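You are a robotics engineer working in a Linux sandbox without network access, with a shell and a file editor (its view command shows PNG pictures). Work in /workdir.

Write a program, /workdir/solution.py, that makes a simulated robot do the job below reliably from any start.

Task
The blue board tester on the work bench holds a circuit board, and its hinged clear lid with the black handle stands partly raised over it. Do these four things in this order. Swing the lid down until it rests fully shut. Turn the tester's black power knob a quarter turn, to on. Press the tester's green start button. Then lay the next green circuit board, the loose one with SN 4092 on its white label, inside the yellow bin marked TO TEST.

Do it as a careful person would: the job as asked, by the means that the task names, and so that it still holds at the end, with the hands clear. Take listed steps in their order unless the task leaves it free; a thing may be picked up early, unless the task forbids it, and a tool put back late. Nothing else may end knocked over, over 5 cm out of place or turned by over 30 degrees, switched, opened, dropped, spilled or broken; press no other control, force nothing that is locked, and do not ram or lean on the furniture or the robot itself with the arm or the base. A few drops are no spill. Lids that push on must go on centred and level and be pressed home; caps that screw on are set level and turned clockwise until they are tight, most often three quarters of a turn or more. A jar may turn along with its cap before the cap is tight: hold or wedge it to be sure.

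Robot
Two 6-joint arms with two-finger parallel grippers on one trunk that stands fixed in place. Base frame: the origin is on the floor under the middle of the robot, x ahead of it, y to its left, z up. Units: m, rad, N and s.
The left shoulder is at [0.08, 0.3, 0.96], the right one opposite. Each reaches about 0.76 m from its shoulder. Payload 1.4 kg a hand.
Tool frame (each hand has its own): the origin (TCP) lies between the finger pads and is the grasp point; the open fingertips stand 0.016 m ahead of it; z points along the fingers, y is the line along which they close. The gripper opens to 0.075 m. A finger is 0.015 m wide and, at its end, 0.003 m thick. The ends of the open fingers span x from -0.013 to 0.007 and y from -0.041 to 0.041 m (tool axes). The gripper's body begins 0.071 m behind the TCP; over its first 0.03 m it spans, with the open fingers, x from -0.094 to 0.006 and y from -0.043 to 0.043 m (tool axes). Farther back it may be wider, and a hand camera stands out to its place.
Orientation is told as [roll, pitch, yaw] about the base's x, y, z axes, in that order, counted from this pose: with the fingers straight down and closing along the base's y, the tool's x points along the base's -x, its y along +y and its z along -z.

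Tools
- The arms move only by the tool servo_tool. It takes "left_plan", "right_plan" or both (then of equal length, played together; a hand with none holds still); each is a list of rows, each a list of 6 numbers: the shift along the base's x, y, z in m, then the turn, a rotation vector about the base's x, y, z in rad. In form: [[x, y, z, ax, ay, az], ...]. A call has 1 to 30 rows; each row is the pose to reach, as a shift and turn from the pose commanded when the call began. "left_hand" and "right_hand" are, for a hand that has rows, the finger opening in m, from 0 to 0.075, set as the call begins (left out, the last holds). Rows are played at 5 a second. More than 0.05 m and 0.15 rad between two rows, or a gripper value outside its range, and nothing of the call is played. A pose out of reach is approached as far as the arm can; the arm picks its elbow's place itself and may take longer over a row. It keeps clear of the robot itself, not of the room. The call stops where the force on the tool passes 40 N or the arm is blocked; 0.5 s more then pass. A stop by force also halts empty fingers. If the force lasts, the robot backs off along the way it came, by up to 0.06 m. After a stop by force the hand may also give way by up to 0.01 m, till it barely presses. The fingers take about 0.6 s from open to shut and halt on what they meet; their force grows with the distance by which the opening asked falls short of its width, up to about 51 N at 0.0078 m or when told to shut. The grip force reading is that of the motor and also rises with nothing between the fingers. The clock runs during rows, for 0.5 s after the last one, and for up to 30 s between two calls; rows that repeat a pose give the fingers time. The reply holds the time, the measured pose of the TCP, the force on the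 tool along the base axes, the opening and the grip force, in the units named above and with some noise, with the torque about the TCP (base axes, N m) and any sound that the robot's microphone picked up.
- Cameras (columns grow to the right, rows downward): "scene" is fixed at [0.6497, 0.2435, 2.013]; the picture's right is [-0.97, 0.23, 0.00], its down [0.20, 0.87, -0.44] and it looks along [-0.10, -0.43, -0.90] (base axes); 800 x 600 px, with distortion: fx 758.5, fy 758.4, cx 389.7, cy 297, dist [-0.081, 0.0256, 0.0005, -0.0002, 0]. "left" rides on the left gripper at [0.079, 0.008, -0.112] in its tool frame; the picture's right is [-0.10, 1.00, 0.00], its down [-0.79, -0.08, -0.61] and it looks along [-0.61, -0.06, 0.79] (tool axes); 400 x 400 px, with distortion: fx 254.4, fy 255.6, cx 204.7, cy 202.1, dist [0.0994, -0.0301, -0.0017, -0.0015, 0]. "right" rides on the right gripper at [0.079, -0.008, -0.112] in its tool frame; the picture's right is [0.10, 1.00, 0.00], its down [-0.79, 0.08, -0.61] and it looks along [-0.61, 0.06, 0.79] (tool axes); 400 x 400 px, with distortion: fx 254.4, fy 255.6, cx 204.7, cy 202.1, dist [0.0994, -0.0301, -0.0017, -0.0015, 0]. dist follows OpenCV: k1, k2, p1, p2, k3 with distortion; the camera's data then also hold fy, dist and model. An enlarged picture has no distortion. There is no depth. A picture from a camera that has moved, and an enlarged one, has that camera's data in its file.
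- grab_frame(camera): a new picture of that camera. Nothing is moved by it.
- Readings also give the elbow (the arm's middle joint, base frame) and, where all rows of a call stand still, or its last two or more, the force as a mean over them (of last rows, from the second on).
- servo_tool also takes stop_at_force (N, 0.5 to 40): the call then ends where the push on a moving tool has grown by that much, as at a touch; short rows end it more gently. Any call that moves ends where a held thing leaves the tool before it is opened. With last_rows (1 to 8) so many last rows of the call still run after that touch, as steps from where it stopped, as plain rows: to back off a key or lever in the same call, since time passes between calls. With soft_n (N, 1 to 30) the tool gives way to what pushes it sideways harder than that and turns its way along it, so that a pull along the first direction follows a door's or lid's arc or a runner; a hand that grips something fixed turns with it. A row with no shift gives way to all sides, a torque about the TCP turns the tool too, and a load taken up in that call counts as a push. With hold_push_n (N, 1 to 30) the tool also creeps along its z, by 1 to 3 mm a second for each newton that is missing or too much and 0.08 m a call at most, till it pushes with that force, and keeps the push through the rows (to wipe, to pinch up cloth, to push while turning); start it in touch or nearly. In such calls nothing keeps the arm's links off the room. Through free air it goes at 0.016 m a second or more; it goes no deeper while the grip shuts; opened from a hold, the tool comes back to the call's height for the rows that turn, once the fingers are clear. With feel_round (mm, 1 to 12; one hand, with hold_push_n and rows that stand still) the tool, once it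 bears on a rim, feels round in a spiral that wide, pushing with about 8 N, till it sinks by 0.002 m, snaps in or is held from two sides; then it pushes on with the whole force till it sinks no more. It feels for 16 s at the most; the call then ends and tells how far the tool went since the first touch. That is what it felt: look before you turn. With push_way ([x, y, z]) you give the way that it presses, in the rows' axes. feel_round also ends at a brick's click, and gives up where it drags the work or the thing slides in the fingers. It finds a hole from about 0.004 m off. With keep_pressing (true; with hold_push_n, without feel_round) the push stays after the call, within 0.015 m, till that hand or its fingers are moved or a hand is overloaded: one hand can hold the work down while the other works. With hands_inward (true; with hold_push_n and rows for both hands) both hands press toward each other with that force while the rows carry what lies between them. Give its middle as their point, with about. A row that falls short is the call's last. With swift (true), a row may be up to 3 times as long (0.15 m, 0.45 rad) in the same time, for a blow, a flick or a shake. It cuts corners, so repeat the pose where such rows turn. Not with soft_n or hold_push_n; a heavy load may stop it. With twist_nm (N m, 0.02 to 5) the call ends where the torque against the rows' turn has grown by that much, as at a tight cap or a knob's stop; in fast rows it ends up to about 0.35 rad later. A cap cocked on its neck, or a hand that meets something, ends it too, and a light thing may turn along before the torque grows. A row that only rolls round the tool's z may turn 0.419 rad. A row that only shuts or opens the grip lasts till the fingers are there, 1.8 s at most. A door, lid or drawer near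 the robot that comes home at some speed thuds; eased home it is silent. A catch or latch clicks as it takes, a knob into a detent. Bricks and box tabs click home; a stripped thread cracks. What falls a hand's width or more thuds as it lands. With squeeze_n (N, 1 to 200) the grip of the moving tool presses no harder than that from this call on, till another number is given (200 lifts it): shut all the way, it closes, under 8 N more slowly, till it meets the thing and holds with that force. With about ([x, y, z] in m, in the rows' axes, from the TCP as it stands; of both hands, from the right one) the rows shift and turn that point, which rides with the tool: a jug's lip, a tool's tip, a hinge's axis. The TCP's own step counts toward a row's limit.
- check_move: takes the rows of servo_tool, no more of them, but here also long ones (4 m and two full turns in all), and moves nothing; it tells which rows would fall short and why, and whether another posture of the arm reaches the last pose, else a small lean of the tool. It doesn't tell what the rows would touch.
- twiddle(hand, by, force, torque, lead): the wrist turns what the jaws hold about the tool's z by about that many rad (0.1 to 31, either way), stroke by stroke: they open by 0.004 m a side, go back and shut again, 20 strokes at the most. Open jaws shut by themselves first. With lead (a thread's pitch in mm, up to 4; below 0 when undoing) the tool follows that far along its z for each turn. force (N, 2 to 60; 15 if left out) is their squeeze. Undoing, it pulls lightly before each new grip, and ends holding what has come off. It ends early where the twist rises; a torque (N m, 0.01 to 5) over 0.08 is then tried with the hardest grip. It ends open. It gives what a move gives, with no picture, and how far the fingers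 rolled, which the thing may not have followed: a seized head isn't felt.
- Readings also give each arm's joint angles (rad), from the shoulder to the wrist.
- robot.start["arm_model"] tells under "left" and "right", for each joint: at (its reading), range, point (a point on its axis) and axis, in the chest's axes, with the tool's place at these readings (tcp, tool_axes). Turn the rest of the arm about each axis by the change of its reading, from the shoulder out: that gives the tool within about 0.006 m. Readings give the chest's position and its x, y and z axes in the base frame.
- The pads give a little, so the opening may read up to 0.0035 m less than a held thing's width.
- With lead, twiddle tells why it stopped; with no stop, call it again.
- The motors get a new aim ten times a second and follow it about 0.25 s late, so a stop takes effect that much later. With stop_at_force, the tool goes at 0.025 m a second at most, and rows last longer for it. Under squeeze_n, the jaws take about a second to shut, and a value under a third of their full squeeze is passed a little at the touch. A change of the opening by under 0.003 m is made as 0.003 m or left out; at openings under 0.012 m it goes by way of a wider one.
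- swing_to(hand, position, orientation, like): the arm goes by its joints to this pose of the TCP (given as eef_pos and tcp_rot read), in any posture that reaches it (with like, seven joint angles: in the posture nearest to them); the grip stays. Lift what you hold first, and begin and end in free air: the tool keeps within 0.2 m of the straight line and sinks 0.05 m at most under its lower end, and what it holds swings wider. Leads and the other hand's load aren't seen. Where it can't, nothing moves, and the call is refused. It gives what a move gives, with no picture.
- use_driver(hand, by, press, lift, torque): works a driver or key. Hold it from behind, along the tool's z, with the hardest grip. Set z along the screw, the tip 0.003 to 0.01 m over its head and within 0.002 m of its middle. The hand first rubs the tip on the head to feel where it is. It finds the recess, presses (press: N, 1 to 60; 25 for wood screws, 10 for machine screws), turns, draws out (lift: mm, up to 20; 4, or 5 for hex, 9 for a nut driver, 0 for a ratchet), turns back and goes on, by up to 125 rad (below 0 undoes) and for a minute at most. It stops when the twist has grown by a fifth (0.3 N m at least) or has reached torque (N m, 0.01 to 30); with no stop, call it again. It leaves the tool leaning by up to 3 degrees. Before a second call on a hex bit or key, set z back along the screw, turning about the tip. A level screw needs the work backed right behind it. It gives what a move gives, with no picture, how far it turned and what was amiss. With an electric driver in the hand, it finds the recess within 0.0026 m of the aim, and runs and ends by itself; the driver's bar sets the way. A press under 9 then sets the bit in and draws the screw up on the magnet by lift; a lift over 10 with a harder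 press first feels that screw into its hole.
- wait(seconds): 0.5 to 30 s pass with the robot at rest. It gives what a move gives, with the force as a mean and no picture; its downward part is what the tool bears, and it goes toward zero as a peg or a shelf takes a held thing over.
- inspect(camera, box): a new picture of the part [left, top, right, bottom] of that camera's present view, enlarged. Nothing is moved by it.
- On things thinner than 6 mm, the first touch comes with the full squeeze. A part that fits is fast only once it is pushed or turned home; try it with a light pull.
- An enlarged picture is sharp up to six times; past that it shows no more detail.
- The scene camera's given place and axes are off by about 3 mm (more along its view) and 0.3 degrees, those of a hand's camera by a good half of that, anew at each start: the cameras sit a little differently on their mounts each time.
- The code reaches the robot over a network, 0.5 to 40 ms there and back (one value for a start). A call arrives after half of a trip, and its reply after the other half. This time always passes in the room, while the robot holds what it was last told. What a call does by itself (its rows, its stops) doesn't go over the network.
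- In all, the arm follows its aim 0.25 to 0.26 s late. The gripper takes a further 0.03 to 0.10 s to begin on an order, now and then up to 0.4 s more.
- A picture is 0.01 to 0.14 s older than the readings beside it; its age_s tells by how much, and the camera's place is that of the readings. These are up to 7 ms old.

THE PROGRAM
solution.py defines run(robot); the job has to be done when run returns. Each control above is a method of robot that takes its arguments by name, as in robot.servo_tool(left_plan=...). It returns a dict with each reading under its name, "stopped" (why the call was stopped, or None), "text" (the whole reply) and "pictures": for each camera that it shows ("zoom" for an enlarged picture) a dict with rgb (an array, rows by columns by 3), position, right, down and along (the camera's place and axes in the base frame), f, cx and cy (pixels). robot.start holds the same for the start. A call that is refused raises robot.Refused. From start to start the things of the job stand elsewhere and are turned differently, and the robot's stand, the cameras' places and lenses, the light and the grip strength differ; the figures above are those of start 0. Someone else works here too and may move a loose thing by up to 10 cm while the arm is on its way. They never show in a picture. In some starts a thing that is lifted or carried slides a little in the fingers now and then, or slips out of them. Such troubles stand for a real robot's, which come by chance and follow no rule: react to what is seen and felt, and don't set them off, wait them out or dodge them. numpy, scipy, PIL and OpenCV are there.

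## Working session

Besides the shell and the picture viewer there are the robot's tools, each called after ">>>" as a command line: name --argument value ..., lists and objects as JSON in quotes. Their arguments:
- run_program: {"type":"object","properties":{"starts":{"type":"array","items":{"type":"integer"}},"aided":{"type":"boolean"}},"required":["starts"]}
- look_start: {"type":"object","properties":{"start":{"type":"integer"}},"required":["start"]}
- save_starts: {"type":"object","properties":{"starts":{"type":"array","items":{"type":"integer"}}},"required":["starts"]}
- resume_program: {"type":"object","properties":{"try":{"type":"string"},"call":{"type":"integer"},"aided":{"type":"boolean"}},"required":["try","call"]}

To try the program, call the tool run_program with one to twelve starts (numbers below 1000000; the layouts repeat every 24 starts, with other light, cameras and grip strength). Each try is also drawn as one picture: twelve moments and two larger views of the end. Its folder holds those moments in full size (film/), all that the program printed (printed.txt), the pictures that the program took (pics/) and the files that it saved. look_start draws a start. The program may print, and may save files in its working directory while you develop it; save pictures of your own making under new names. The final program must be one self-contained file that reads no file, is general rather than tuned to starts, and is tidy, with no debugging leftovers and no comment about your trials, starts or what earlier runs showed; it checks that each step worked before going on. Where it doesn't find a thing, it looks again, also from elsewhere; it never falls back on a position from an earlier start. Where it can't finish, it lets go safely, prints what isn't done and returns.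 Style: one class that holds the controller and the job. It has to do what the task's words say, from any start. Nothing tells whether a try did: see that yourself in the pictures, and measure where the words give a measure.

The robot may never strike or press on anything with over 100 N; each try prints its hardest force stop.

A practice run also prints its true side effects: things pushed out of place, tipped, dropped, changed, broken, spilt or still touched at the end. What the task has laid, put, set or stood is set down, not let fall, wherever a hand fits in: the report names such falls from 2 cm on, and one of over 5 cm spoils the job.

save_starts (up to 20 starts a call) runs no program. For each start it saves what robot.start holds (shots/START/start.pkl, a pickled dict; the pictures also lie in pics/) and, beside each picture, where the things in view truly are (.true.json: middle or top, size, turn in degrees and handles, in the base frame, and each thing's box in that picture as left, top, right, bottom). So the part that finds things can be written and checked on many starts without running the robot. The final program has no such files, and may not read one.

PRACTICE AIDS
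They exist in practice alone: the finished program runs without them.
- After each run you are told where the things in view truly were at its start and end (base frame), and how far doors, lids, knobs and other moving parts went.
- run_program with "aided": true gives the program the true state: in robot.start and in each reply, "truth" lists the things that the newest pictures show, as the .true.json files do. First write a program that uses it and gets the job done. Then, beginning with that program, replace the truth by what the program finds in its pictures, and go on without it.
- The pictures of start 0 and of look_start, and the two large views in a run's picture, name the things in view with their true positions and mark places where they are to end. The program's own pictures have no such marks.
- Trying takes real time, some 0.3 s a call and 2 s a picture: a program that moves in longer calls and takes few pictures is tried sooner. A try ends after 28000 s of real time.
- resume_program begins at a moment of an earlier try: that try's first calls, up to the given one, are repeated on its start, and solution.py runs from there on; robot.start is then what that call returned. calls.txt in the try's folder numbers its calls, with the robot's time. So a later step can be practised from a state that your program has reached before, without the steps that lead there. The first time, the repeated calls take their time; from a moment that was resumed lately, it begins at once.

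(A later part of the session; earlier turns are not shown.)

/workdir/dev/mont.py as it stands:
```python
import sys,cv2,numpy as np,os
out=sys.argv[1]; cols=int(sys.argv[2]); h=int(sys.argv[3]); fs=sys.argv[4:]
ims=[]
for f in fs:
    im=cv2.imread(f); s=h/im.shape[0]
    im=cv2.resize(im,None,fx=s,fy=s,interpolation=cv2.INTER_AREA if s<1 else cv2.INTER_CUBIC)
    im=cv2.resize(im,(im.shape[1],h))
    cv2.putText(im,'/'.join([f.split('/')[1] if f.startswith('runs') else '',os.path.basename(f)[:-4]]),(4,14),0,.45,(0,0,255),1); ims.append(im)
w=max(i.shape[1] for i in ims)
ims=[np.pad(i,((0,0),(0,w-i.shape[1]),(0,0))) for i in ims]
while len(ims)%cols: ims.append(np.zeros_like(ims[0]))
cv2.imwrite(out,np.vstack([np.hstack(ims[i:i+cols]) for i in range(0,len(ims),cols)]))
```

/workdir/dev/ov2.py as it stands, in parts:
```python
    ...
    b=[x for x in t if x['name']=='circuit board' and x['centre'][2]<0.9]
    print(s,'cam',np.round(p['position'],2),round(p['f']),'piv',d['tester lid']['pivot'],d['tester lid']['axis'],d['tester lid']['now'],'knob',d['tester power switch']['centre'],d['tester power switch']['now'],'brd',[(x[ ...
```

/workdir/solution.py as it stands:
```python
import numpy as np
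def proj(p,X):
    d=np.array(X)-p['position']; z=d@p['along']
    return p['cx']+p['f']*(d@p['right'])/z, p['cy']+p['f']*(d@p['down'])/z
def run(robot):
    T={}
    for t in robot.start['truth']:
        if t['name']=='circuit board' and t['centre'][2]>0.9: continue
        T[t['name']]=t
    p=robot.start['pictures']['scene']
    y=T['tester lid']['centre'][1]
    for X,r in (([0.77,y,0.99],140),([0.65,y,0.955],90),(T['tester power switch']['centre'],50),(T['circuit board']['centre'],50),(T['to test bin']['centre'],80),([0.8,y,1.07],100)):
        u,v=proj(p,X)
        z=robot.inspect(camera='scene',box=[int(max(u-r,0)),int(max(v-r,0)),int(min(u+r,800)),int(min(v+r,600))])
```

>>> run_program --starts '[2,4,7,14,16,20]' --aided true

```text
start 2: the program ran to its end; ended at 0 s after 6 calls; force stops 0; side effects: none; picture: runs/004_start2/film.png
truly, at the start (base frame, m): tester lid middle [0.812, -0.15, 1.056], turned to 35.0 degrees (shut 0.0, open 100.0); tester power switch middle [0.647, -0.24, 0.966], turned to 0.0 degrees (shut 0.0, open 90.0); green start button middle [0.645, -0.06, 0.961], slid to -0.0 (shut 0.0, open 0.004); circuit board middle [0.464, 0.135, 0.887], turned -140.0 degrees; test bin top [0.447, -0.153, 0.884], turned 14.0 degrees; to test bin middle [0.447, -0.153, 0.91], turned 14.0 degrees; passed bin middle [0.68, 0.35, 0.91], turned -180.0 degrees; circuit board middle [0.668, -0.498, 0.918], turned 179.0 degrees; yellow read button middle [0.745, 0.222, 0.914], slid to -0.0 (shut 0.0, open 0.004); rework bin middle [0.68, 0.485, 0.91], turned -180.0 degrees
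truly, at the end (base frame, m): tester lid middle [0.812, -0.15, 1.056], turned to 35.0 degrees (shut 0.0, open 100.0); tester power switch middle [0.647, -0.24, 0.966], turned to 0.0 degrees (shut 0.0, open 90.0); green start button middle [0.645, -0.06, 0.961], slid to -0.0 (shut 0.0, open 0.004); circuit board middle [0.464, 0.135, 0.887], turned -140.0 degrees; test bin top [0.447, -0.153, 0.884], turned 14.0 degrees; to test bin middle [0.447, -0.153, 0.91], turned 14.0 degrees; passed bin middle [0.68, 0.35, 0.91], turned -180.0 degrees; circuit board middle [0.668, -0.498, 0.918], turned 179.0 degrees; yellow read button middle [0.745, 0.222, 0.914], slid to -0.0 (shut 0.0, open 0.004); rework bin middle [0.68, 0.485, 0.91], turned -180.0 degrees
truly, parts that move: tester lid turns from 0 (shut) to 100 (open) degrees: 35 at the start, 35 to 35 on the way, 35 at the end; tester power switch turns from 0 (shut) to 90 (open) degrees: 0 at the start, 0 to 0 on the way, 0 at the end; green start button slides from 0 (shut) to 4 (open) mm: -0 at the start, -0 to -0 on the way, -0 at the end; yellow read button slides from 0 (shut) to 4 (open) mm: -0 at the start, -0 to -0 on the way, -0 at the end

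start 4: the program ran to its end; ended at 0 s after 6 calls; force stops 0; side effects: none; picture: runs/004_start4/film.png
truly, at the start (base frame, m): tester lid middle [0.812, 0.15, 1.056], turned to 35.0 degrees (shut 0.0, open 100.0); tester power switch middle [0.647, 0.06, 0.966], turned to 0.0 degrees (shut 0.0, open 90.0); green start button middle [0.645, 0.24, 0.961], slid to -0.0 (shut 0.0, open 0.004); circuit board middle [0.472, 0.261, 0.887], turned 67.0 degrees; test bin top [0.495, -0.008, 0.884], turned 122.0 degrees; to test bin middle [0.495, -0.008, 0.91], turned 122.0 degrees; circuit board middle [0.668, -0.198, 0.918], turned 179.0 degrees; circuit board middle [0.668, -0.31, 0.918], turned 180.0 degrees; circuit board middle [0.668, -0.422, 0.918], turned -180.0 degrees
truly, at the end (base frame, m): tester lid middle [0.812, 0.15, 1.056], turned to 35.0 degrees (shut 0.0, open 100.0); tester power switch middle [0.647, 0.06, 0.966], turned to 0.0 degrees (shut 0.0, open 90.0); green start button middle [0.645, 0.24, 0.961], slid to -0.0 (shut 0.0, open 0.004); circuit board middle [0.472, 0.261, 0.887], turned 67.0 degrees; test bin top [0.495, -0.008, 0.884], turned 122.0 degrees; to test bin middle [0.495, -0.008, 0.91], turned 122.0 degrees; circuit board middle [0.668, -0.198, 0.918], turned 179.0 degrees; circuit board middle [0.668, -0.31, 0.918], turned 180.0 degrees; circuit board middle [0.668, -0.422, 0.918], turned -180.0 degrees
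truly, parts that move: tester lid turns from 0 (shut) to 100 (open) degrees: 35 at the start, 35 to 35 on the way, 35 at the end; tester power switch turns from 0 (shut) to 90 (open) degrees: 0 at the start, 0 to 0 on the way, 0 at the end; green start button slides from 0 (shut) to 4 (open) mm: -0 at the start, -0 to -0 on the way, -0 at the end

start 7: the program ran to its end; ended at 0 s after 6 calls; force stops 0; side effects: none; picture: runs/004_start7/film.png
truly, at the start (base frame, m): tester lid middle [0.812, -0.2, 1.056], turned to 35.0 degrees (shut 0.0, open 100.0); tester power switch middle [0.647, -0.29, 0.966], turned to 0.0 degrees (shut 0.0, open 90.0); green start button middle [0.645, -0.11, 0.961], slid to -0.0 (shut 0.0, open 0.004); circuit board middle [0.434, -0.121, 0.887], turned 19.0 degrees; test bin top [0.387, -0.358, 0.884], turned -70.0 degrees; to test bin middle [0.387, -0.358, 0.91], turned -70.0 degrees; passed bin middle [0.68, 0.3, 0.91], turned -180.0 degrees; rework bin middle [0.68, 0.435, 0.91], turned -180.0 degrees
truly, at the end (base frame, m): tester lid middle [0.812, -0.2, 1.056], turned to 35.0 degrees (shut 0.0, open 100.0); tester power switch middle [0.647, -0.29, 0.966], turned to 0.0 degrees (shut 0.0, open 90.0); green start button middle [0.645, -0.11, 0.961], slid to -0.0 (shut 0.0, open 0.004); circuit board middle [0.434, -0.121, 0.887], turned 19.0 degrees; test bin top [0.387, -0.358, 0.884], turned -70.0 degrees; to test bin middle [0.387, -0.358, 0.91], turned -70.0 degrees; passed bin middle [0.68, 0.3, 0.91], turned -180.0 degrees; rework bin middle [0.68, 0.435, 0.91], turned -180.0 degrees
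truly, parts that move: tester lid turns from 0 (shut) to 100 (open) degrees: 35 at the start, 35 to 35 on the way, 35 at the end; tester power switch turns from 0 (shut) to 90 (open) degrees: 0 at the start, 0 to 0 on the way, 0 at the end; green start button slides from 0 (shut) to 4 (open) mm: -0 at the start, -0 to -0 on the way, -0 at the end

start 14: the program ran to its end; ended at 0 s after 6 calls; force stops 0; side effects: none; picture: runs/004_start14/film.png
truly, at the start (base frame, m): tester lid middle [0.812, -0.25, 1.056], turned to 35.0 degrees (shut 0.0, open 100.0); tester power switch middle [0.647, -0.34, 0.966], turned to 0.0 degrees (shut 0.0, open 90.0); green start button middle [0.645, -0.16, 0.961], slid to -0.0 (shut 0.0, open 0.004); circuit board middle [0.373, -0.072, 0.887], turned 179.0 degrees; test bin top [0.468, -0.288, 0.884], turned 138.0 degrees; to test bin middle [0.468, -0.288, 0.91], turned 138.0 degrees; rework bin middle [0.68, 0.385, 0.91], turned -180.0 degrees; circuit board middle [0.668, -0.598, 0.918], turned 179.0 degrees
truly, at the end (base frame, m): tester lid middle [0.812, -0.25, 1.056], turned to 35.0 degrees (shut 0.0, open 100.0); tester power switch middle [0.647, -0.34, 0.966], turned to 0.0 degrees (shut 0.0, open 90.0); green start button middle [0.645, -0.16, 0.961], slid to -0.0 (shut 0.0, open 0.004); circuit board middle [0.373, -0.072, 0.887], turned 179.0 degrees; test bin top [0.468, -0.288, 0.884], turned 138.0 degrees; to test bin middle [0.468, -0.288, 0.91], turned 138.0 degrees; rework bin middle [0.68, 0.385, 0.91], turned -180.0 degrees; circuit board middle [0.668, -0.598, 0.918], turned 179.0 degrees
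truly, parts that move: tester lid turns from 0 (shut) to 100 (open) degrees: 35 at the start, 35 to 35 on the way, 35 at the end; tester power switch turns from 0 (shut) to 90 (open) degrees: 0 at the start, 0 to 0 on the way, 0 at the end; green start button slides from 0 (shut) to 4 (open) mm: -0 at the start, -0 to -0 on the way, -0 at the end

start 16: the program ran to its end; ended at 0 s after 6 calls; force stops 0; side effects: none; picture: runs/004_start16/film.png
truly, at the start (base frame, m): tester lid middle [0.812, 0.15, 1.056], turned to 35.0 degrees (shut 0.0, open 100.0); tester power switch middle [0.647, 0.06, 0.966], turned to 0.0 degrees (shut 0.0, open 90.0); green start button middle [0.645, 0.24, 0.961], slid to -0.0 (shut 0.0, open 0.004); circuit board middle [0.538, 0.377, 0.887], turned 64.0 degrees; test bin top [0.456, 0.1, 0.884], turned 112.0 degrees; to test bin middle [0.456, 0.1, 0.91], turned 112.0 degrees; circuit board middle [0.668, -0.198, 0.918], turned 179.0 degrees; circuit board middle [0.668, -0.31, 0.918], turned 180.0 degrees; circuit board middle [0.668, -0.422, 0.918], turned -180.0 degrees
truly, at the end (base frame, m): tester lid middle [0.812, 0.15, 1.056], turned to 35.0 degrees (shut 0.0, open 100.0); tester power switch middle [0.647, 0.06, 0.966], turned to 0.0 degrees (shut 0.0, open 90.0); green start button middle [0.645, 0.24, 0.961], slid to -0.0 (shut 0.0, open 0.004); circuit board middle [0.538, 0.377, 0.887], turned 64.0 degrees; test bin top [0.456, 0.1, 0.884], turned 112.0 degrees; to test bin middle [0.456, 0.1, 0.91], turned 112.0 degrees; circuit board middle [0.668, -0.198, 0.918], turned 179.0 degrees; circuit board middle [0.668, -0.31, 0.918], turned 180.0 degrees; circuit board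 middle [0.668, -0.422, 0.918], turned -180.0 degrees
truly, parts that move: tester lid turns from 0 (shut) to 100 (open) degrees: 35 at the start, 35 to 35 on the way, 35 at the end; tester power switch turns from 0 (shut) to 90 (open) degrees: 0 at the start, 0 to 0 on the way, 0 at the end; green start button slides from 0 (shut) to 4 (open) mm: -0 at the start, -0 to -0 on the way, -0 at the end

start 20: the program ran to its end; ended at 0 s after 6 calls; force stops 0; side effects: none; picture: runs/004_start20/film.png
truly, at the start (base frame, m): tester lid middle [0.812, -0.1, 1.056], turned to 35.0 degrees (shut 0.0, open 100.0); tester power switch middle [0.647, -0.19, 0.966], turned to 0.0 degrees (shut 0.0, open 90.0); green start button middle [0.645, -0.01, 0.961], slid to -0.0 (shut 0.0, open 0.004); circuit board middle [0.428, -0.017, 0.887], turned -3.0 degrees; test bin top [0.466, -0.389, 0.884], turned 33.0 degrees; to test bin middle [0.466, -0.389, 0.91], turned 33.0 degrees; passed bin middle [0.68, 0.4, 0.91], turned -180.0 degrees; circuit board middle [0.668, -0.448, 0.918], turned 179.0 degrees; yellow read button middle [0.745, 0.272, 0.914], slid to -0.0 (shut 0.0, open 0.004); rework bin middle [0.68, 0.535, 0.91], turned -180.0 degrees
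truly, at the end (base frame, m): tester lid middle [0.812, -0.1, 1.056], turned to 35.0 degrees (shut 0.0, open 100.0); tester power switch middle [0.647, -0.19, 0.966], turned to 0.0 degrees (shut 0.0, open 90.0); green start button middle [0.645, -0.01, 0.961], slid to -0.0 (shut 0.0, open 0.004); circuit board middle [0.428, -0.017, 0.887], turned -3.0 degrees; test bin top [0.466, -0.389, 0.884], turned 33.0 degrees; to test bin middle [0.466, -0.389, 0.91], turned 33.0 degrees; passed bin middle [0.68, 0.4, 0.91], turned -180.0 degrees; circuit board middle [0.668, -0.448, 0.918], turned 179.0 degrees; yellow read button middle [0.745, 0.272, 0.914], slid to -0.0 (shut 0.0, open 0.004); rework bin middle [0.68, 0.535, 0.91], turned -180.0 degrees
truly, parts that move: tester lid turns from 0 (shut) to 100 (open) degrees: 35 at the start, 35 to 35 on the way, 35 at the end; tester power switch turns from 0 (shut) to 90 (open) degrees: 0 at the start, 0 to 0 on the way, 0 at the end; green start button slides from 0 (shut) to 4 (open) mm: -0 at the start, -0 to -0 on the way, -0 at the end; yellow read button slides from 0 (shut) to 4 (open) mm: -0 at the start, -0 to -0 on the way, -0 at the end
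```

```bash
cd /workdir; cat > dev/lib.py <<'E'
import json,pickle,numpy as np,cv2,glob,os
np.set_printoptions(precision=4,suppress=True,linewidth=170)
def load(f):
    p=json.load(open(f[:-4]+'.json'))
    for k in('position','right','down','along','dist'):
        if k in p:p[k]=np.array(p[k],float)
    p['rgb']=cv2.imread(f)[...,::-1].copy(); return p
def proj(p,X):
    d=np.asarray(X,float)-p['position']; z=d@p['along']; x=d@p['right']/z; y=d@p['down']/z
    if 'dist' in p:
        k1,k2,p1,p2,k3=p['dist']; r=x*x+y*y; g=1+k1*r+k2*r*r
        x,y=x*g+2*p1*x*y+p2*(r+2*x*x), y*g+p1*(r+2*y*y)+2*p2*x*y
    return np.stack([p['cx']+p['f']*x,p['cy']+p.get('fy',p['f'])*y],-1)
def truth(s):
    T={}
    for t in json.load(open(f'/workdir/shots/{s%24}/pics/000_scene.true.json'))['things']:
        if t['name']=='circuit board' and t['centre'][2]>0.9: continue
        T[t['name']]=t
    return T
def ortho(p,o,eu,ev,ur,vr,res,grid=None):
    u=np.arange(ur[0],ur[1],res); v=np.arange(vr[0],vr[1],res)
    X=np.array(o)+u[None,:,None]*np.array(eu)+v[:,None,None]*np.array(ev)
    m=proj(p,X).astype(np.float32)
    im=cv2.remap(p['rgb'][...,::-1].copy(),m[...,0],m[...,1],cv2.INTER_CUBIC)
    return draw_grid(im,ur,vr,res,grid) if grid else im
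def draw_grid(im,ur,vr,res,grid):
    ov=im.copy()
    for g in np.arange(np.ceil(ur[0]/grid),ur[1]/grid)*grid:
        x=int(round((g-ur[0])/res)); cv2.line(ov,(x,0),(x,im.shape[0]),(0,0,255),1); cv2.putText(im,'%d'%round(g*1e3),(x+1,10),0,.35,(255,0,255),1);cv2.putText(ov,'%d'%round(g*1e3),(x+1,10),0,.35,(255,0,255),1)
    for g in np.arange(np.ceil(vr[0]/grid),vr[1]/grid)*grid:
        y=int(round((g-vr[0])/res)); cv2.line(ov,(0,y),(im.shape[1],y),(0,0,255),1); cv2.putText(im,'%d'%round(g*1e3),(0,y-1),0,.35,(255,0,255),1);cv2.putText(ov,'%d'%round(g*1e3),(0,y-1),0,.35,(255,0,255),1)
    return cv2.addWeighted(im,.7,ov,.3,0)
E
cat > dev/t1.py <<'E'
from lib import *
ims=[]
for s in (2,4,7,14,16,20):
    T=truth(s); y=T['tester lid']['centre'][1]
    p=load(f'/workdir/runs/004_start{s}/pics/001_zoom.png')
    ims.append(ortho(p,[0.76,y,0.955],[0,-1,0],[-1,0,0],(-.17,.17),(-.19,.18),0.00055,0.02))
cv2.imwrite('m.png',np.vstack([np.hstack(ims[:3]),np.hstack(ims[3:])]))
E
cd dev; python3 t1.py
```

```text
(no output)
```

View /workdir/dev/m.png

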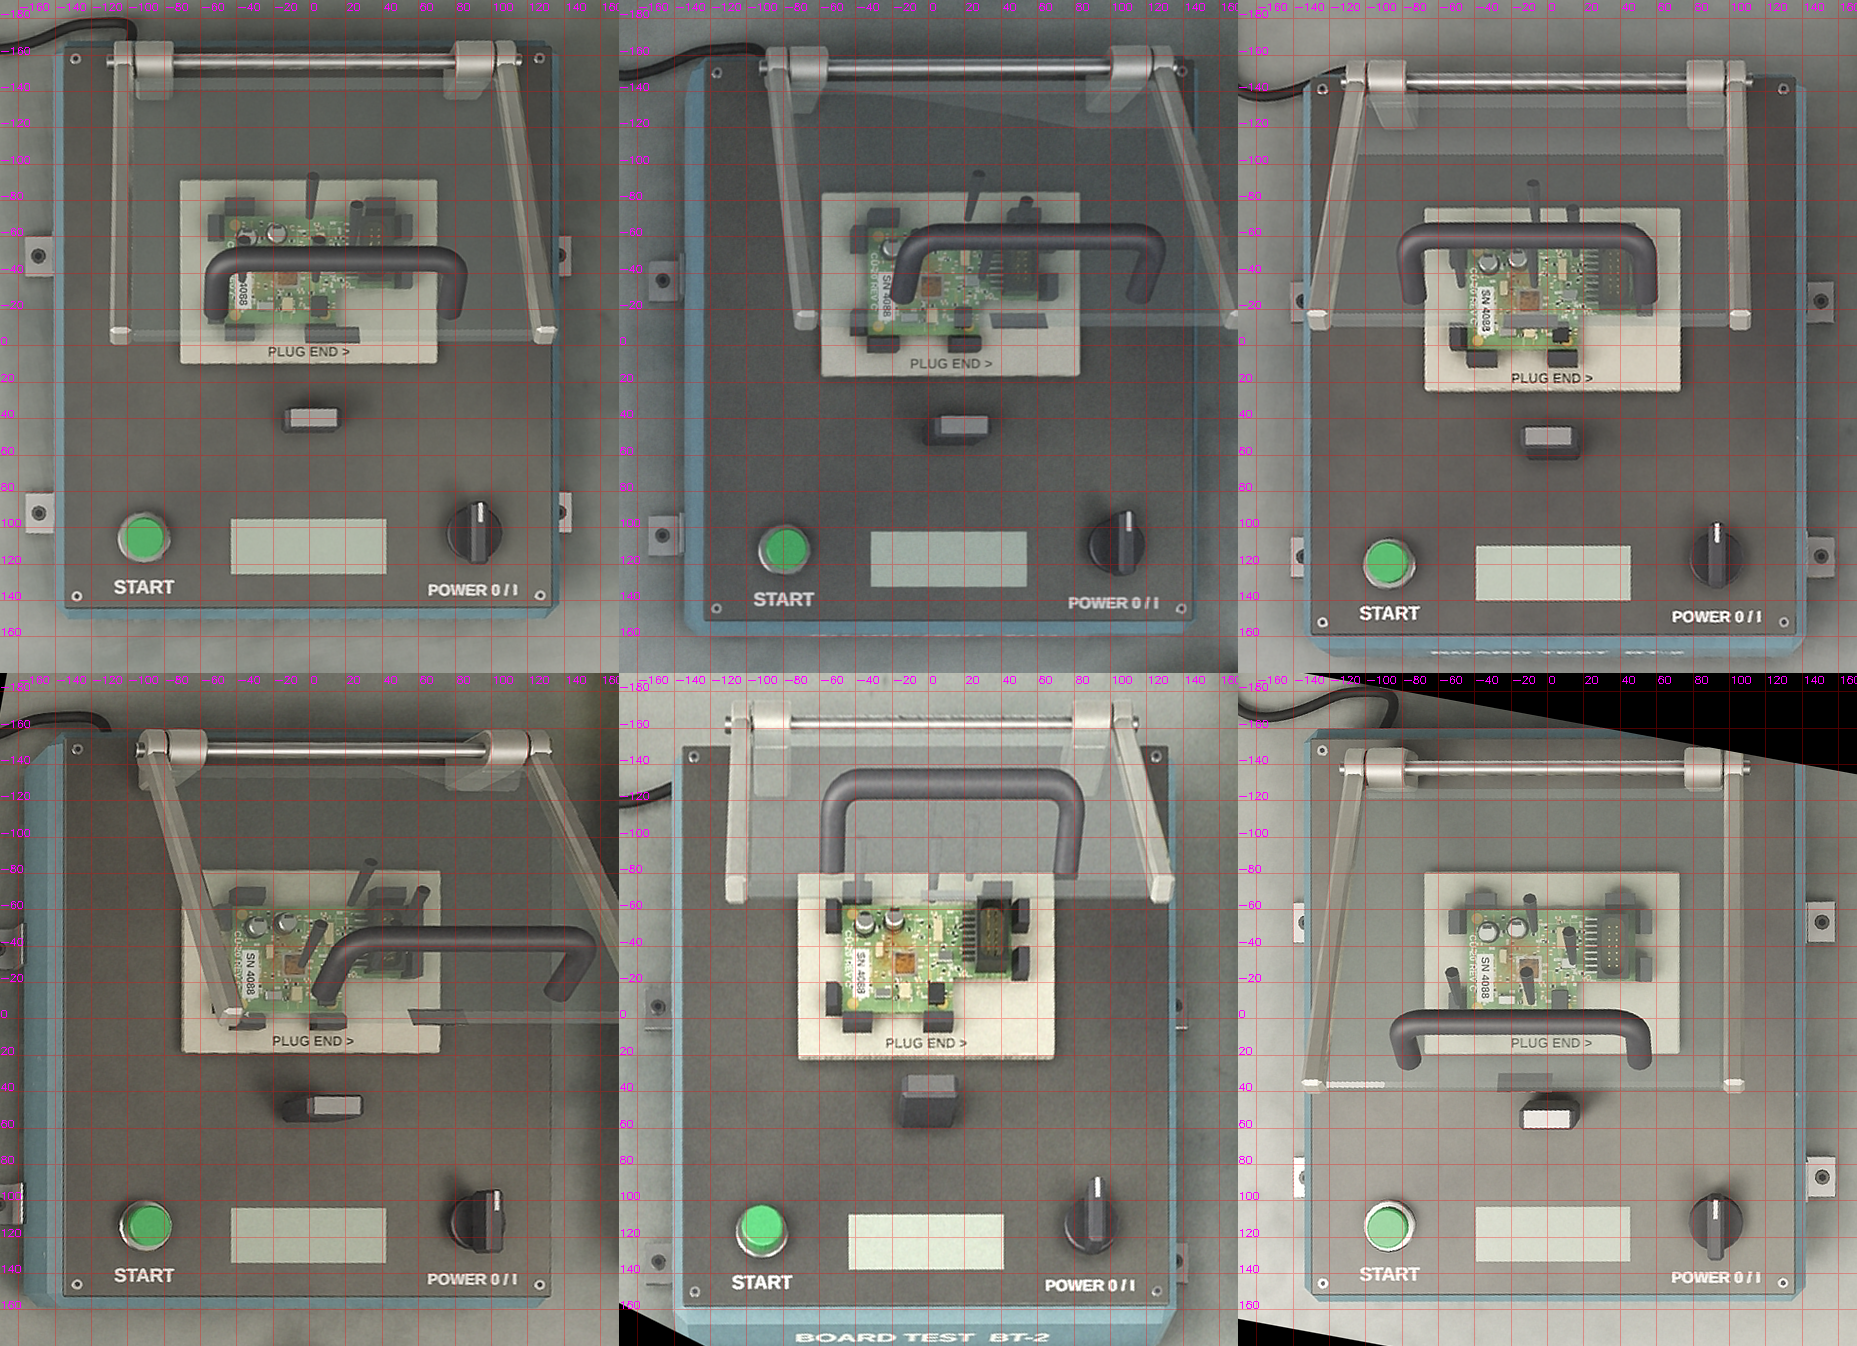

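```bash
cd /workdir/dev; cat > t2.py <<'E'
from lib import *
ims=[];kn=[]
for s in (2,7,14,16,20):
    T=truth(s); b=T['circuit board']; a=np.radians(b['yaw'])
    p=load(f'/workdir/runs/004_start{s}/pics/004_zoom.png')
    ex=np.array([np.cos(a),np.sin(a),0]); ey=np.array([-np.sin(a),np.cos(a),0])
    ims.append(ortho(p,[*b['centre'][:2],0.882],ex,-ey,(-.042,.042),(-.06,.06),0.00022,0.01))
    v=p['position']-np.array(b['centre']); print(s,v@ex/v[2],v@ey/v[2])
    p=load(f'/workdir/runs/004_start{s}/pics/003_zoom.png')
    kn.append(ortho(p,[*T['tester power switch']['centre'][:2],0.955],[0,-1,0],[-1,0,0],(-.042,.042),(-.045,.035),0.00022,0.01))
    v=p['position']-np.array(T['tester power switch']['centre']); print('  knob',v[:2]/v[2])
cv2.imwrite('m.png',np.vstack([np.hstack(ims),np.hstack(kn)]))
E
python3 t2.py
```

```text
2 -0.004155787532228612 0.2354500682672803
  knob [-0.0065  0.1626]
7 -0.008510898955233798 -0.14803970254415863
  knob [-0.1561  0.0048]
14 -0.20974719331998684 -0.24200680459341137
  knob [-0.0349  0.516 ]
16 -0.26684453007148634 0.23069509919014095
  knob [-0.4573  0.1636]
20 0.36998387630121043 -0.14163113211342365
  knob [ 0.1825 -0.0096]
```

View /workdir/dev/m.png

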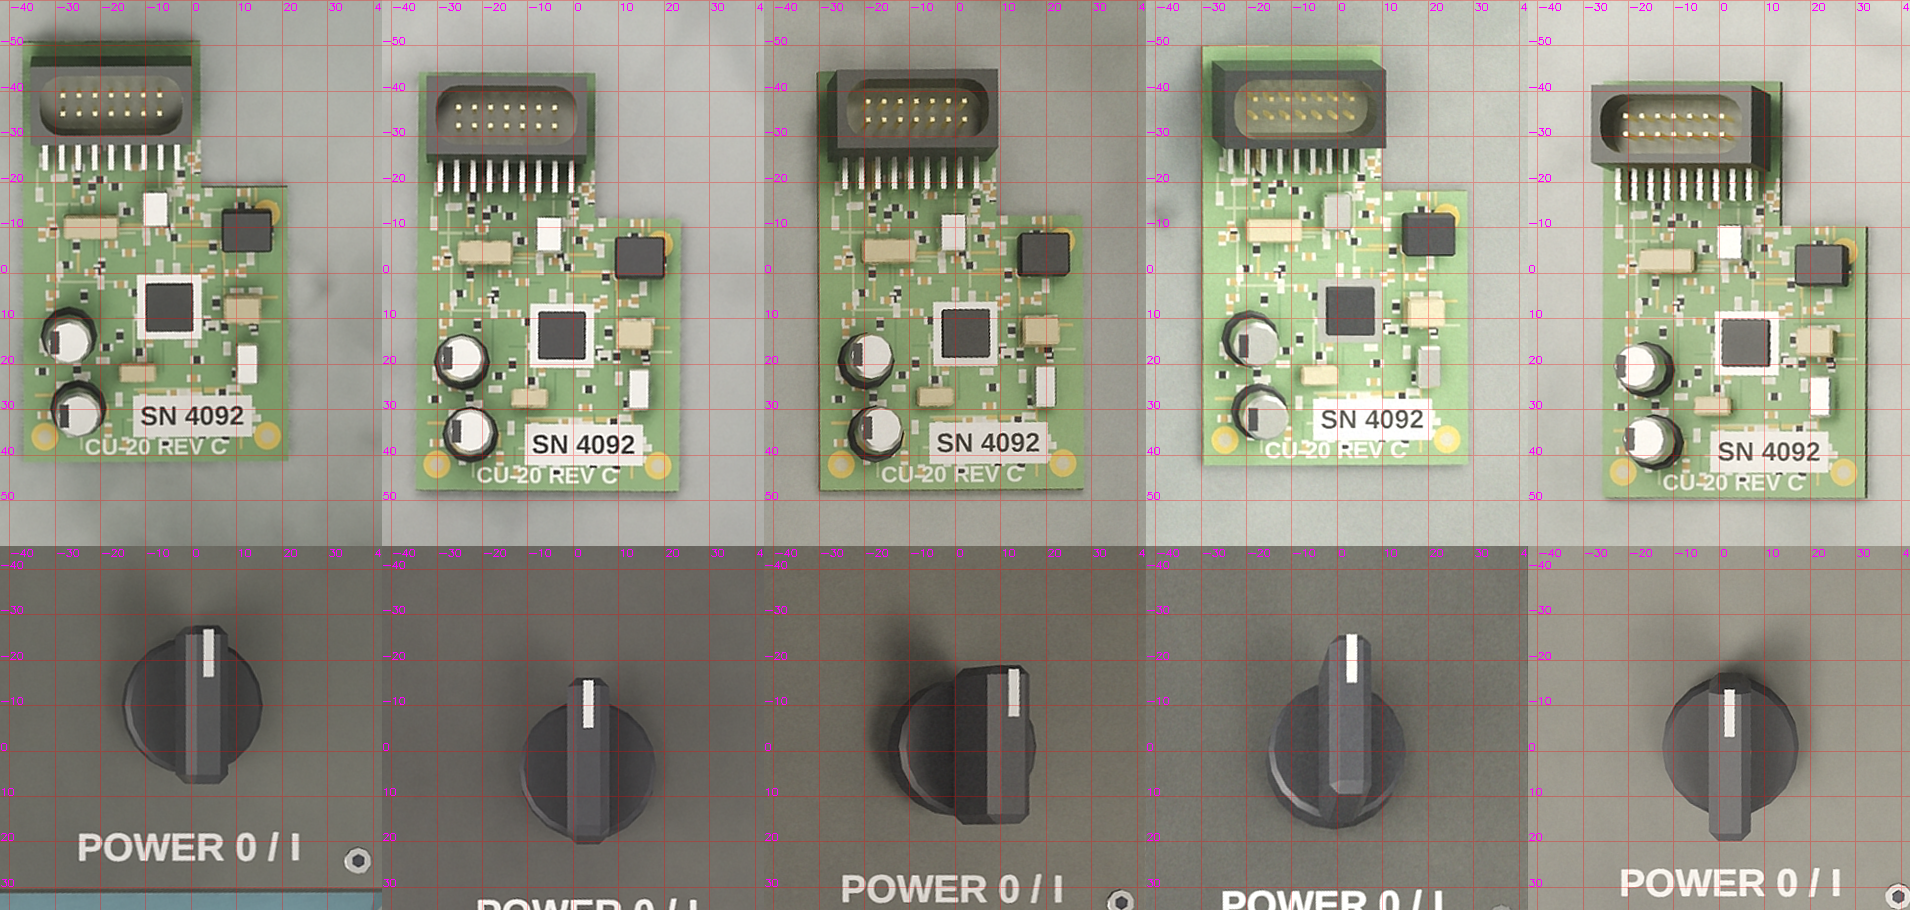

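```bash
cd /workdir; cat > dev/base.py <<'E'
import numpy as np, pickle
from scipy.spatial.transform import Rotation as Rot
from scipy.optimize import least_squares
np.set_printoptions(precision=4,suppress=True,linewidth=170)
R0=np.diag([-1.,1,-1])
def ori(yaw,lean,roll=0):
    return (Rot.from_euler('z',yaw,degrees=True)*Rot.from_euler('y',-lean,degrees=True)*Rot.from_euler('z',roll,degrees=True)).as_matrix()@R0
def proj(p,X):
    d=np.array(X)-p['position']; z=d@p['along']
    return p['cx']+p['f']*(d@p['right'])/z, p['cy']+p['f']*(d@p['down'])/z
class Dev:
    def __init__(s,robot):
        s.r=robot; s.last=robot.start; s.M=robot.start.get('arm_model'); s.cmd={h:s.pose(h) for h in('left','right')}
        s.scene=robot.start['pictures'].get('scene'); s.log=[]; s.n=0
    def truth(s,rep=None):
        T={}
        for t in (rep or s.last)['truth']:
            if t['name']=='circuit board' and t['centre'][2]>0.9 and t['centre'][0]>.62: continue
            T[t['name']]=t
        return T
    def pose(s,h):
        return np.array(s.last[h+'_eef_pos']),Rot.from_euler('xyz',s.last[h+'_tcp_rot']).as_matrix()@R0
    def q(s,h): return np.array(s.last[h+'_joint angles'])
    def fk(s,side,q):
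        m=s.M[side]; R=np.eye(3); t=np.zeros(3)
        for i in range(7):
            a=np.array(m['axis'][i]); p=np.array(m['point'][i])
            if np.linalg.norm(a)<.5: continue
            Ri=Rot.from_rotvec(a/np.linalg.norm(a)*(q[i]-m['at'][i])).as_matrix()
            t=t+R@(p-Ri@p); R=R@Ri
        return R@np.array(m['tcp'])+t+[0,0,.96], R@np.array(m['tool_axes']).T
    def ik(s,side,p,R):
        m=s.M[side]; idx=[0,1,3,4,5,6]
        lo=np.array(m['range'])[idx,0]; hi=np.array(m['range'])[idx,1]; lo[2]=.3
        q=s.q(side).copy()
        def f(x):
            q[idx]=x; pp,RR=s.fk(side,q)
            return np.r_[pp-p,0.2*Rot.from_matrix(RR@R.T).as_rotvec()]
        r=least_squares(f,np.clip(q[idx],lo+1e-3,hi-1e-3),bounds=(lo,hi)); q[idx]=r.x
        if np.linalg.norm(r.fun)>1e-3: print('IK short',np.linalg.norm(r.fun),q)
        return q.copy()
    def play(s,h,poses,grip=None,**kw):
        for i in range(0,len(poses),30):
            p0,Ra=s.cmd[h]; ch=poses[i:i+30]
            rows=[[*(p-p0),*Rot.from_matrix(R@Ra.T).as_rotvec()] for p,R in ch]
            a={h+'_plan':[[float(v) for v in r] for r in rows],**kw}
            if grip is not None:a[h+'_hand']=grip
            s.last=s.r.servo_tool(**a); s.n+=1; s.cmd[h]=ch[-1]
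            extra=[(k,v) for k,v in s.last.items() if not k.startswith(('left_','right_','chest','time','text','truth','pictures','stopped')) and 'joints allow' not in k]
            p,R=s.pose(h); q=s.q(h)
            print(s.n,'t',s.last['time'],'p',p,'err',(p-s.cmd[h][0])*1e3,np.degrees(Rot.from_matrix(R@s.cmd[h][1].T).as_rotvec()).round(1),'F',s.last[h+'_contact_force'],'q',q,'fk',((s.fk(h,q)[0]-p)*1e3).round(1),'gap',s.last[h+'_finger_gap'],s.last['stopped'] or '',extra or '')
            if s.last['stopped'] or any('out of reach' in k for k in s.last):
                s.cmd[h]=s.pose(h); return False
        return True
    def swing(s,h,p,R,grip=None):
        q0=s.ik(h,*s.cmd[h]); q1=s.ik(h,np.array(p),R)
        n=1
        while True:
            P=[s.cmd[h]]+[s.fk(h,q0+(q1-q0)*t) for t in np.linspace(0,1,n+1)[1:]]
            if all(np.linalg.norm(a[0]-b[0])<.04 and Rot.from_matrix(a[1]@b[1].T).magnitude()<.13 for a,b in zip(P,P[1:])):break
            n+=1
        return s.play(h,P[1:]+P[-1:],grip)
    def line(s,h,p,R=None,step=.02,grip=None,hold=0,**kw):
        p0,Ra=s.cmd[h]; R=Ra if R is None else R; p=np.array(p); w=Rot.from_matrix(R@Ra.T).as_rotvec()
        n=int(max(np.linalg.norm(p-p0)/step,np.linalg.norm(w)/.12))+1
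        P=[(p0+(p-p0)*t,Rot.from_rotvec(w*t).as_matrix()@Ra) for t in np.linspace(0,1,n+1)[1:]]
        return s.play(h,P+P[-1:]*hold,grip,**kw)
    def snap(s,h,tag=''):
        z=s.r.grab_frame(camera=h); s.n+=1
        s.log.append(dict(n=s.n,h=h,tag=tag,pose=s.pose(h),cmd=s.cmd[h],q=s.q(h),F=s.last[h+'_contact_force'],gap=s.last[h+'_finger_gap'],truth=z.get('truth')))
        pickle.dump(s.log,open('log.pkl','wb')); return z
    def zoom(s,X,r=60):
        u,v=proj(s.scene,X); s.n+=1
        return s.r.inspect(camera='scene',box=[int(max(u-r,0)),int(max(v-r,0)),int(min(u+r,800)),int(min(v+r,600))])
E
cat dev/base.py > solution.py; cat >> solution.py <<'E'
def run(robot):
    d=Dev(robot); T=d.truth(); k=np.array(T['tester power switch']['centre']); y=k[1]+.09
    h='right' if y<0 else 'left'; sy=-.3 if h=='right' else .3
    p,R=d.pose(h)
    d.line(h,p+[0,0,.12])
    d.swing(h,[.45,p[1],1.08],ori(0,40))
    for g in (.075,0):
        d.swing(h,[.52,y,1.15],ori(0,90,90),g); d.line(h,d.cmd[h][0],hold=3); d.zoom(d.pose(h)[0]+[-.06,0,0],85); d.snap(h)
    d.swing(h,[.52,y,1.15],ori(0,90,0)); d.zoom(d.pose(h)[0]+[-.06,0,0],85); d.snap(h)
    for P,lean,roll in (([.6,k[1],1.06],55,0),([.6,k[1],1.06],50,90),([.62,k[1],1.02],45,90),([.62,k[1],1.02],45,45),([.62,k[1],1.02],55,0),([.62,k[1],1.02],45,-45),([.62,k[1],1.02],45,-90),([.6,k[1],1.06],50,-90),([.6,y+.09,1.06],55,-90),([.6,y+.09,1.06],55,0),([.6,y+.09,1.06],55,90),([.55,y,1.06],40,90),([.55,y,1.06],45,0),([.55,y,1.06],40,-90)):
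        yaw=np.degrees(np.arctan2(P[1]-sy,P[0]-.06))
        d.swing(h,P,ori(yaw,lean,roll)); d.snap(h)
E
```

```text
(no output)
```

>>> run_program --starts '[7]' --aided true

```text
start 7: the program ran to its end; ended at 47 s after 41 calls; force stops 0; side effects: none; picture: runs/005_start7/film.png
truly, at the start (base frame, m): tester lid middle [0.812, -0.2, 1.056], turned to 35.0 degrees (shut 0.0, open 100.0); tester power switch middle [0.647, -0.29, 0.966], turned to 0.0 degrees (shut 0.0, open 90.0); green start button middle [0.645, -0.11, 0.961], slid to -0.0 (shut 0.0, open 0.004); circuit board middle [0.434, -0.121, 0.887], turned 19.0 degrees; test bin top [0.387, -0.358, 0.884], turned -70.0 degrees; to test bin middle [0.387, -0.358, 0.91], turned -70.0 degrees; passed bin middle [0.68, 0.3, 0.91], turned -180.0 degrees; rework bin middle [0.68, 0.435, 0.91], turned -180.0 degrees
truly, at the end (base frame, m): tester lid middle [0.812, -0.2, 1.056], turned to 35.0 degrees (shut 0.0, open 100.0); tester power switch middle [0.647, -0.29, 0.966], turned to 0.0 degrees (shut 0.0, open 90.0); green start button middle [0.645, -0.11, 0.961], slid to -0.0 (shut 0.0, open 0.004); circuit board middle [0.434, -0.121, 0.887], turned 19.0 degrees; test bin top [0.387, -0.358, 0.884], turned -70.0 degrees; circuit board middle [0.79, -0.2, 0.97], turned 180.0 degrees; to test bin middle [0.387, -0.358, 0.91], turned -70.0 degrees; passed bin middle [0.68, 0.3, 0.91], turned -180.0 degrees; circuit board middle [0.668, -0.548, 0.918], turned 179.0 degrees; rework bin middle [0.68, 0.435, 0.91], turned -180.0 degrees; circuit board middle [0.741, -0.548, 0.918], turned -179.0 degrees; yellow read button middle [0.745, 0.172, 0.914],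 slid to -0.0 (shut 0.0, open 0.004)
truly, parts that move: tester lid turns from 0 (shut) to 100 (open) degrees: 35 at the start, 35 to 35 on the way, 35 at the end; tester power switch turns from 0 (shut) to 90 (open) degrees: 0 at the start, 0 to 0 on the way, 0 at the end; green start button slides from 0 (shut) to 4 (open) mm: -0 at the start, -0 to -0 on the way, -0 at the end; yellow read button slides from 0 (shut) to 4 (open) mm: -0 at the start, -0 to -0 on the way, -0 at the end
[ 0.1 -0.1  0.8] gap 0.0  
14 t 16.3 p [ 0.597  -0.2915  1.0647] err [-3.  -1.5  4.7] [-0.3 -0.6 -0.4] F [-6.7, -0.5, -2.8] q [ 0.017  0.361  0.     1.333  0.476  1.578 -0.002] fk [ 0.3 -0.7 -0.2] gap 0.0  
16 t 19.7 p [ 0.6012 -0.291   1.0582] err [ 1.2 -1.  -1.8] [ 0.5  0.3 -0.1] F [8.6, 1.2, 2.1] q [ 0.122  0.342  0.     1.447  0.489  1.646 -1.496] fk [ 0.1  0.7 -0.2] gap 0.0  
18 t 20.9 p [ 0.6186 -0.289   1.0275] err [-1.4  1.   7.5] [ 0.1 -0.8  0.1] F [-6.0, -0.4, -1.7] q [ 0.119  0.457  0.     1.36   0.529  1.641 -1.499] fk [-0.2 -0.1 -0.1] gap 0.0  
20 t 23.0 p [ 0.6189 -0.2888  1.0266] err [-1.1  1.2  6.6] [-0.2 -0.9  0.3] F [-9.5, 0.3, -3.5] q [ 0.087  0.553  0.     1.131  0.656  1.621 -0.742] fk [ 0.1 -0.7  0.7] gap 0.0  
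22 t 25.2 p [ 0.6199 -0.2896  1.0155] err [-0.1  0.4 -4.5] [-0.7  1.   0. ] F [6.4, 1.1, 1.3] q [ 0.023  0.469  0.     1.356  0.374  1.581 -0.007] fk [ 0.1  0.4 -0.4] gap 0.0  
24 t 27.4 p [ 0.6187 -0.2899  1.0266] err [-1.3  0.1  6.6] [-0.7 -0.4 -0.1] F [2.4, 0.9, 0.4] q [-0.045  0.562  0.     1.112  0.675  1.534  0.735] fk [0.2 0.3 0.1] gap 0.0  
26 t 29.5 p [ 0.62   -0.2901  1.0147] err [ 0.  -0.1 -5.3] [-0.5  1.1 -0. ] F [5.3, 0.4, 0.8] q [-0.079  0.487  0.     1.346  0.546  1.51   1.496] fk [-0.2 -0.2 -0.9] gap 0.0  
28 t 30.7 p [ 0.6    -0.2892  1.0577] err [ 0.   0.8 -2.3] [-0.4  0.8  0. ] F [3.9, 0.4, 0.9] q [-0.084  0.34   0.     1.445  0.499  1.496  1.497] fk [-0.2  0.1  0.4] gap 0.0  
30 t 32.4 p [ 0.5977 -0.1123  1.0628] err [-2.3 -2.3  2.8] [-0.3  0.6 -0.2] F [-4.1, -0.3, -0.9] q [0.236 0.405 0.    1.407 0.382 1.492 1.511] fk [-0.1  0.  -0.6] gap 0.0  
32 t 35.8 p [ 0.5987 -0.1111  1.066 ] err [-1.3 -1.1  6. ] [ 0.6 -0.5 -0.4] F [-5.3, -2.6, -2.6] q [0.337 0.513 0.    1.105 0.552 1.571 0.009] fk [-0.1  0.1  0.5] gap 0.0  
34 t 39.3 p [ 0.6008 -0.1114  1.0549] err [ 0.8 -1.4 -5.1] [ 0.2  1.  -0.3] F [0.4, 0.6, -0.6] q [ 0.435  0.422  0.     1.407  0.37   1.648 -1.504] fk [-0.1  0.2  0. ] gap 0.0  
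36 t 40.6 p [ 0.5517 -0.1994  1.0544] err [ 1.7  0.6 -5.6] [-0.4  0.4  0.5] F [0.4, 0.8, -1.2] q [ 0.312  0.309  0.     1.389  0.756  1.641 -1.496] fk [-0.1 -0.3  0.4] gap 0.0  
38 t 44.0 p [ 0.5468 -0.1999  1.0623] err [-3.2  0.1  2.3] [-0.7 -0.1 -0. ] F [-5.0, -0.9, -3.0] q [ 0.208  0.356  0.     1.232  0.768  1.583 -0.005] fk [-0.2  0.2 -0.1] gap 0.0  
40 t 47.4 p [ 0.5514 -0.1986  1.059 ] err [ 1.4  1.4 -1. ] [-0.8  0.3  0.2] F [2.2, 0.4, 0.1] q [0.096 0.312 0.    1.367 0.775 1.511 1.48 ] fk [-0.2 -0.2 -0.6] gap 0.0
```

```bash
cd /workdir; ls runs/005_start7 runs/005_start7/pics | grep -v json | tr '\n' ' '; python3 dev/mont.py dev/m.png 3 480 runs/005_start7/pics/*_zoom.png;  python3 dev/mont.py dev/m2.png 6 320 runs/005_start7/pics/*_right.png
```

```text
runs/005_start7: calls.txt film film.png log.pkl pics printed.txt solution.py  runs/005_start7/pics: 000_left.png 000_right.png 000_scene.png 006_zoom.png 007_right.png 010_zoom.png 011_right.png 014_zoom.png 015_right.png 017_right.png 020_right.png 022_right.png 024_right.png 027_right.png 029_right.png 031_right.png 034_right.png 036_right.png 039_right.png 041_right.png 043_right.png 046_right.png 048_right.png 
```

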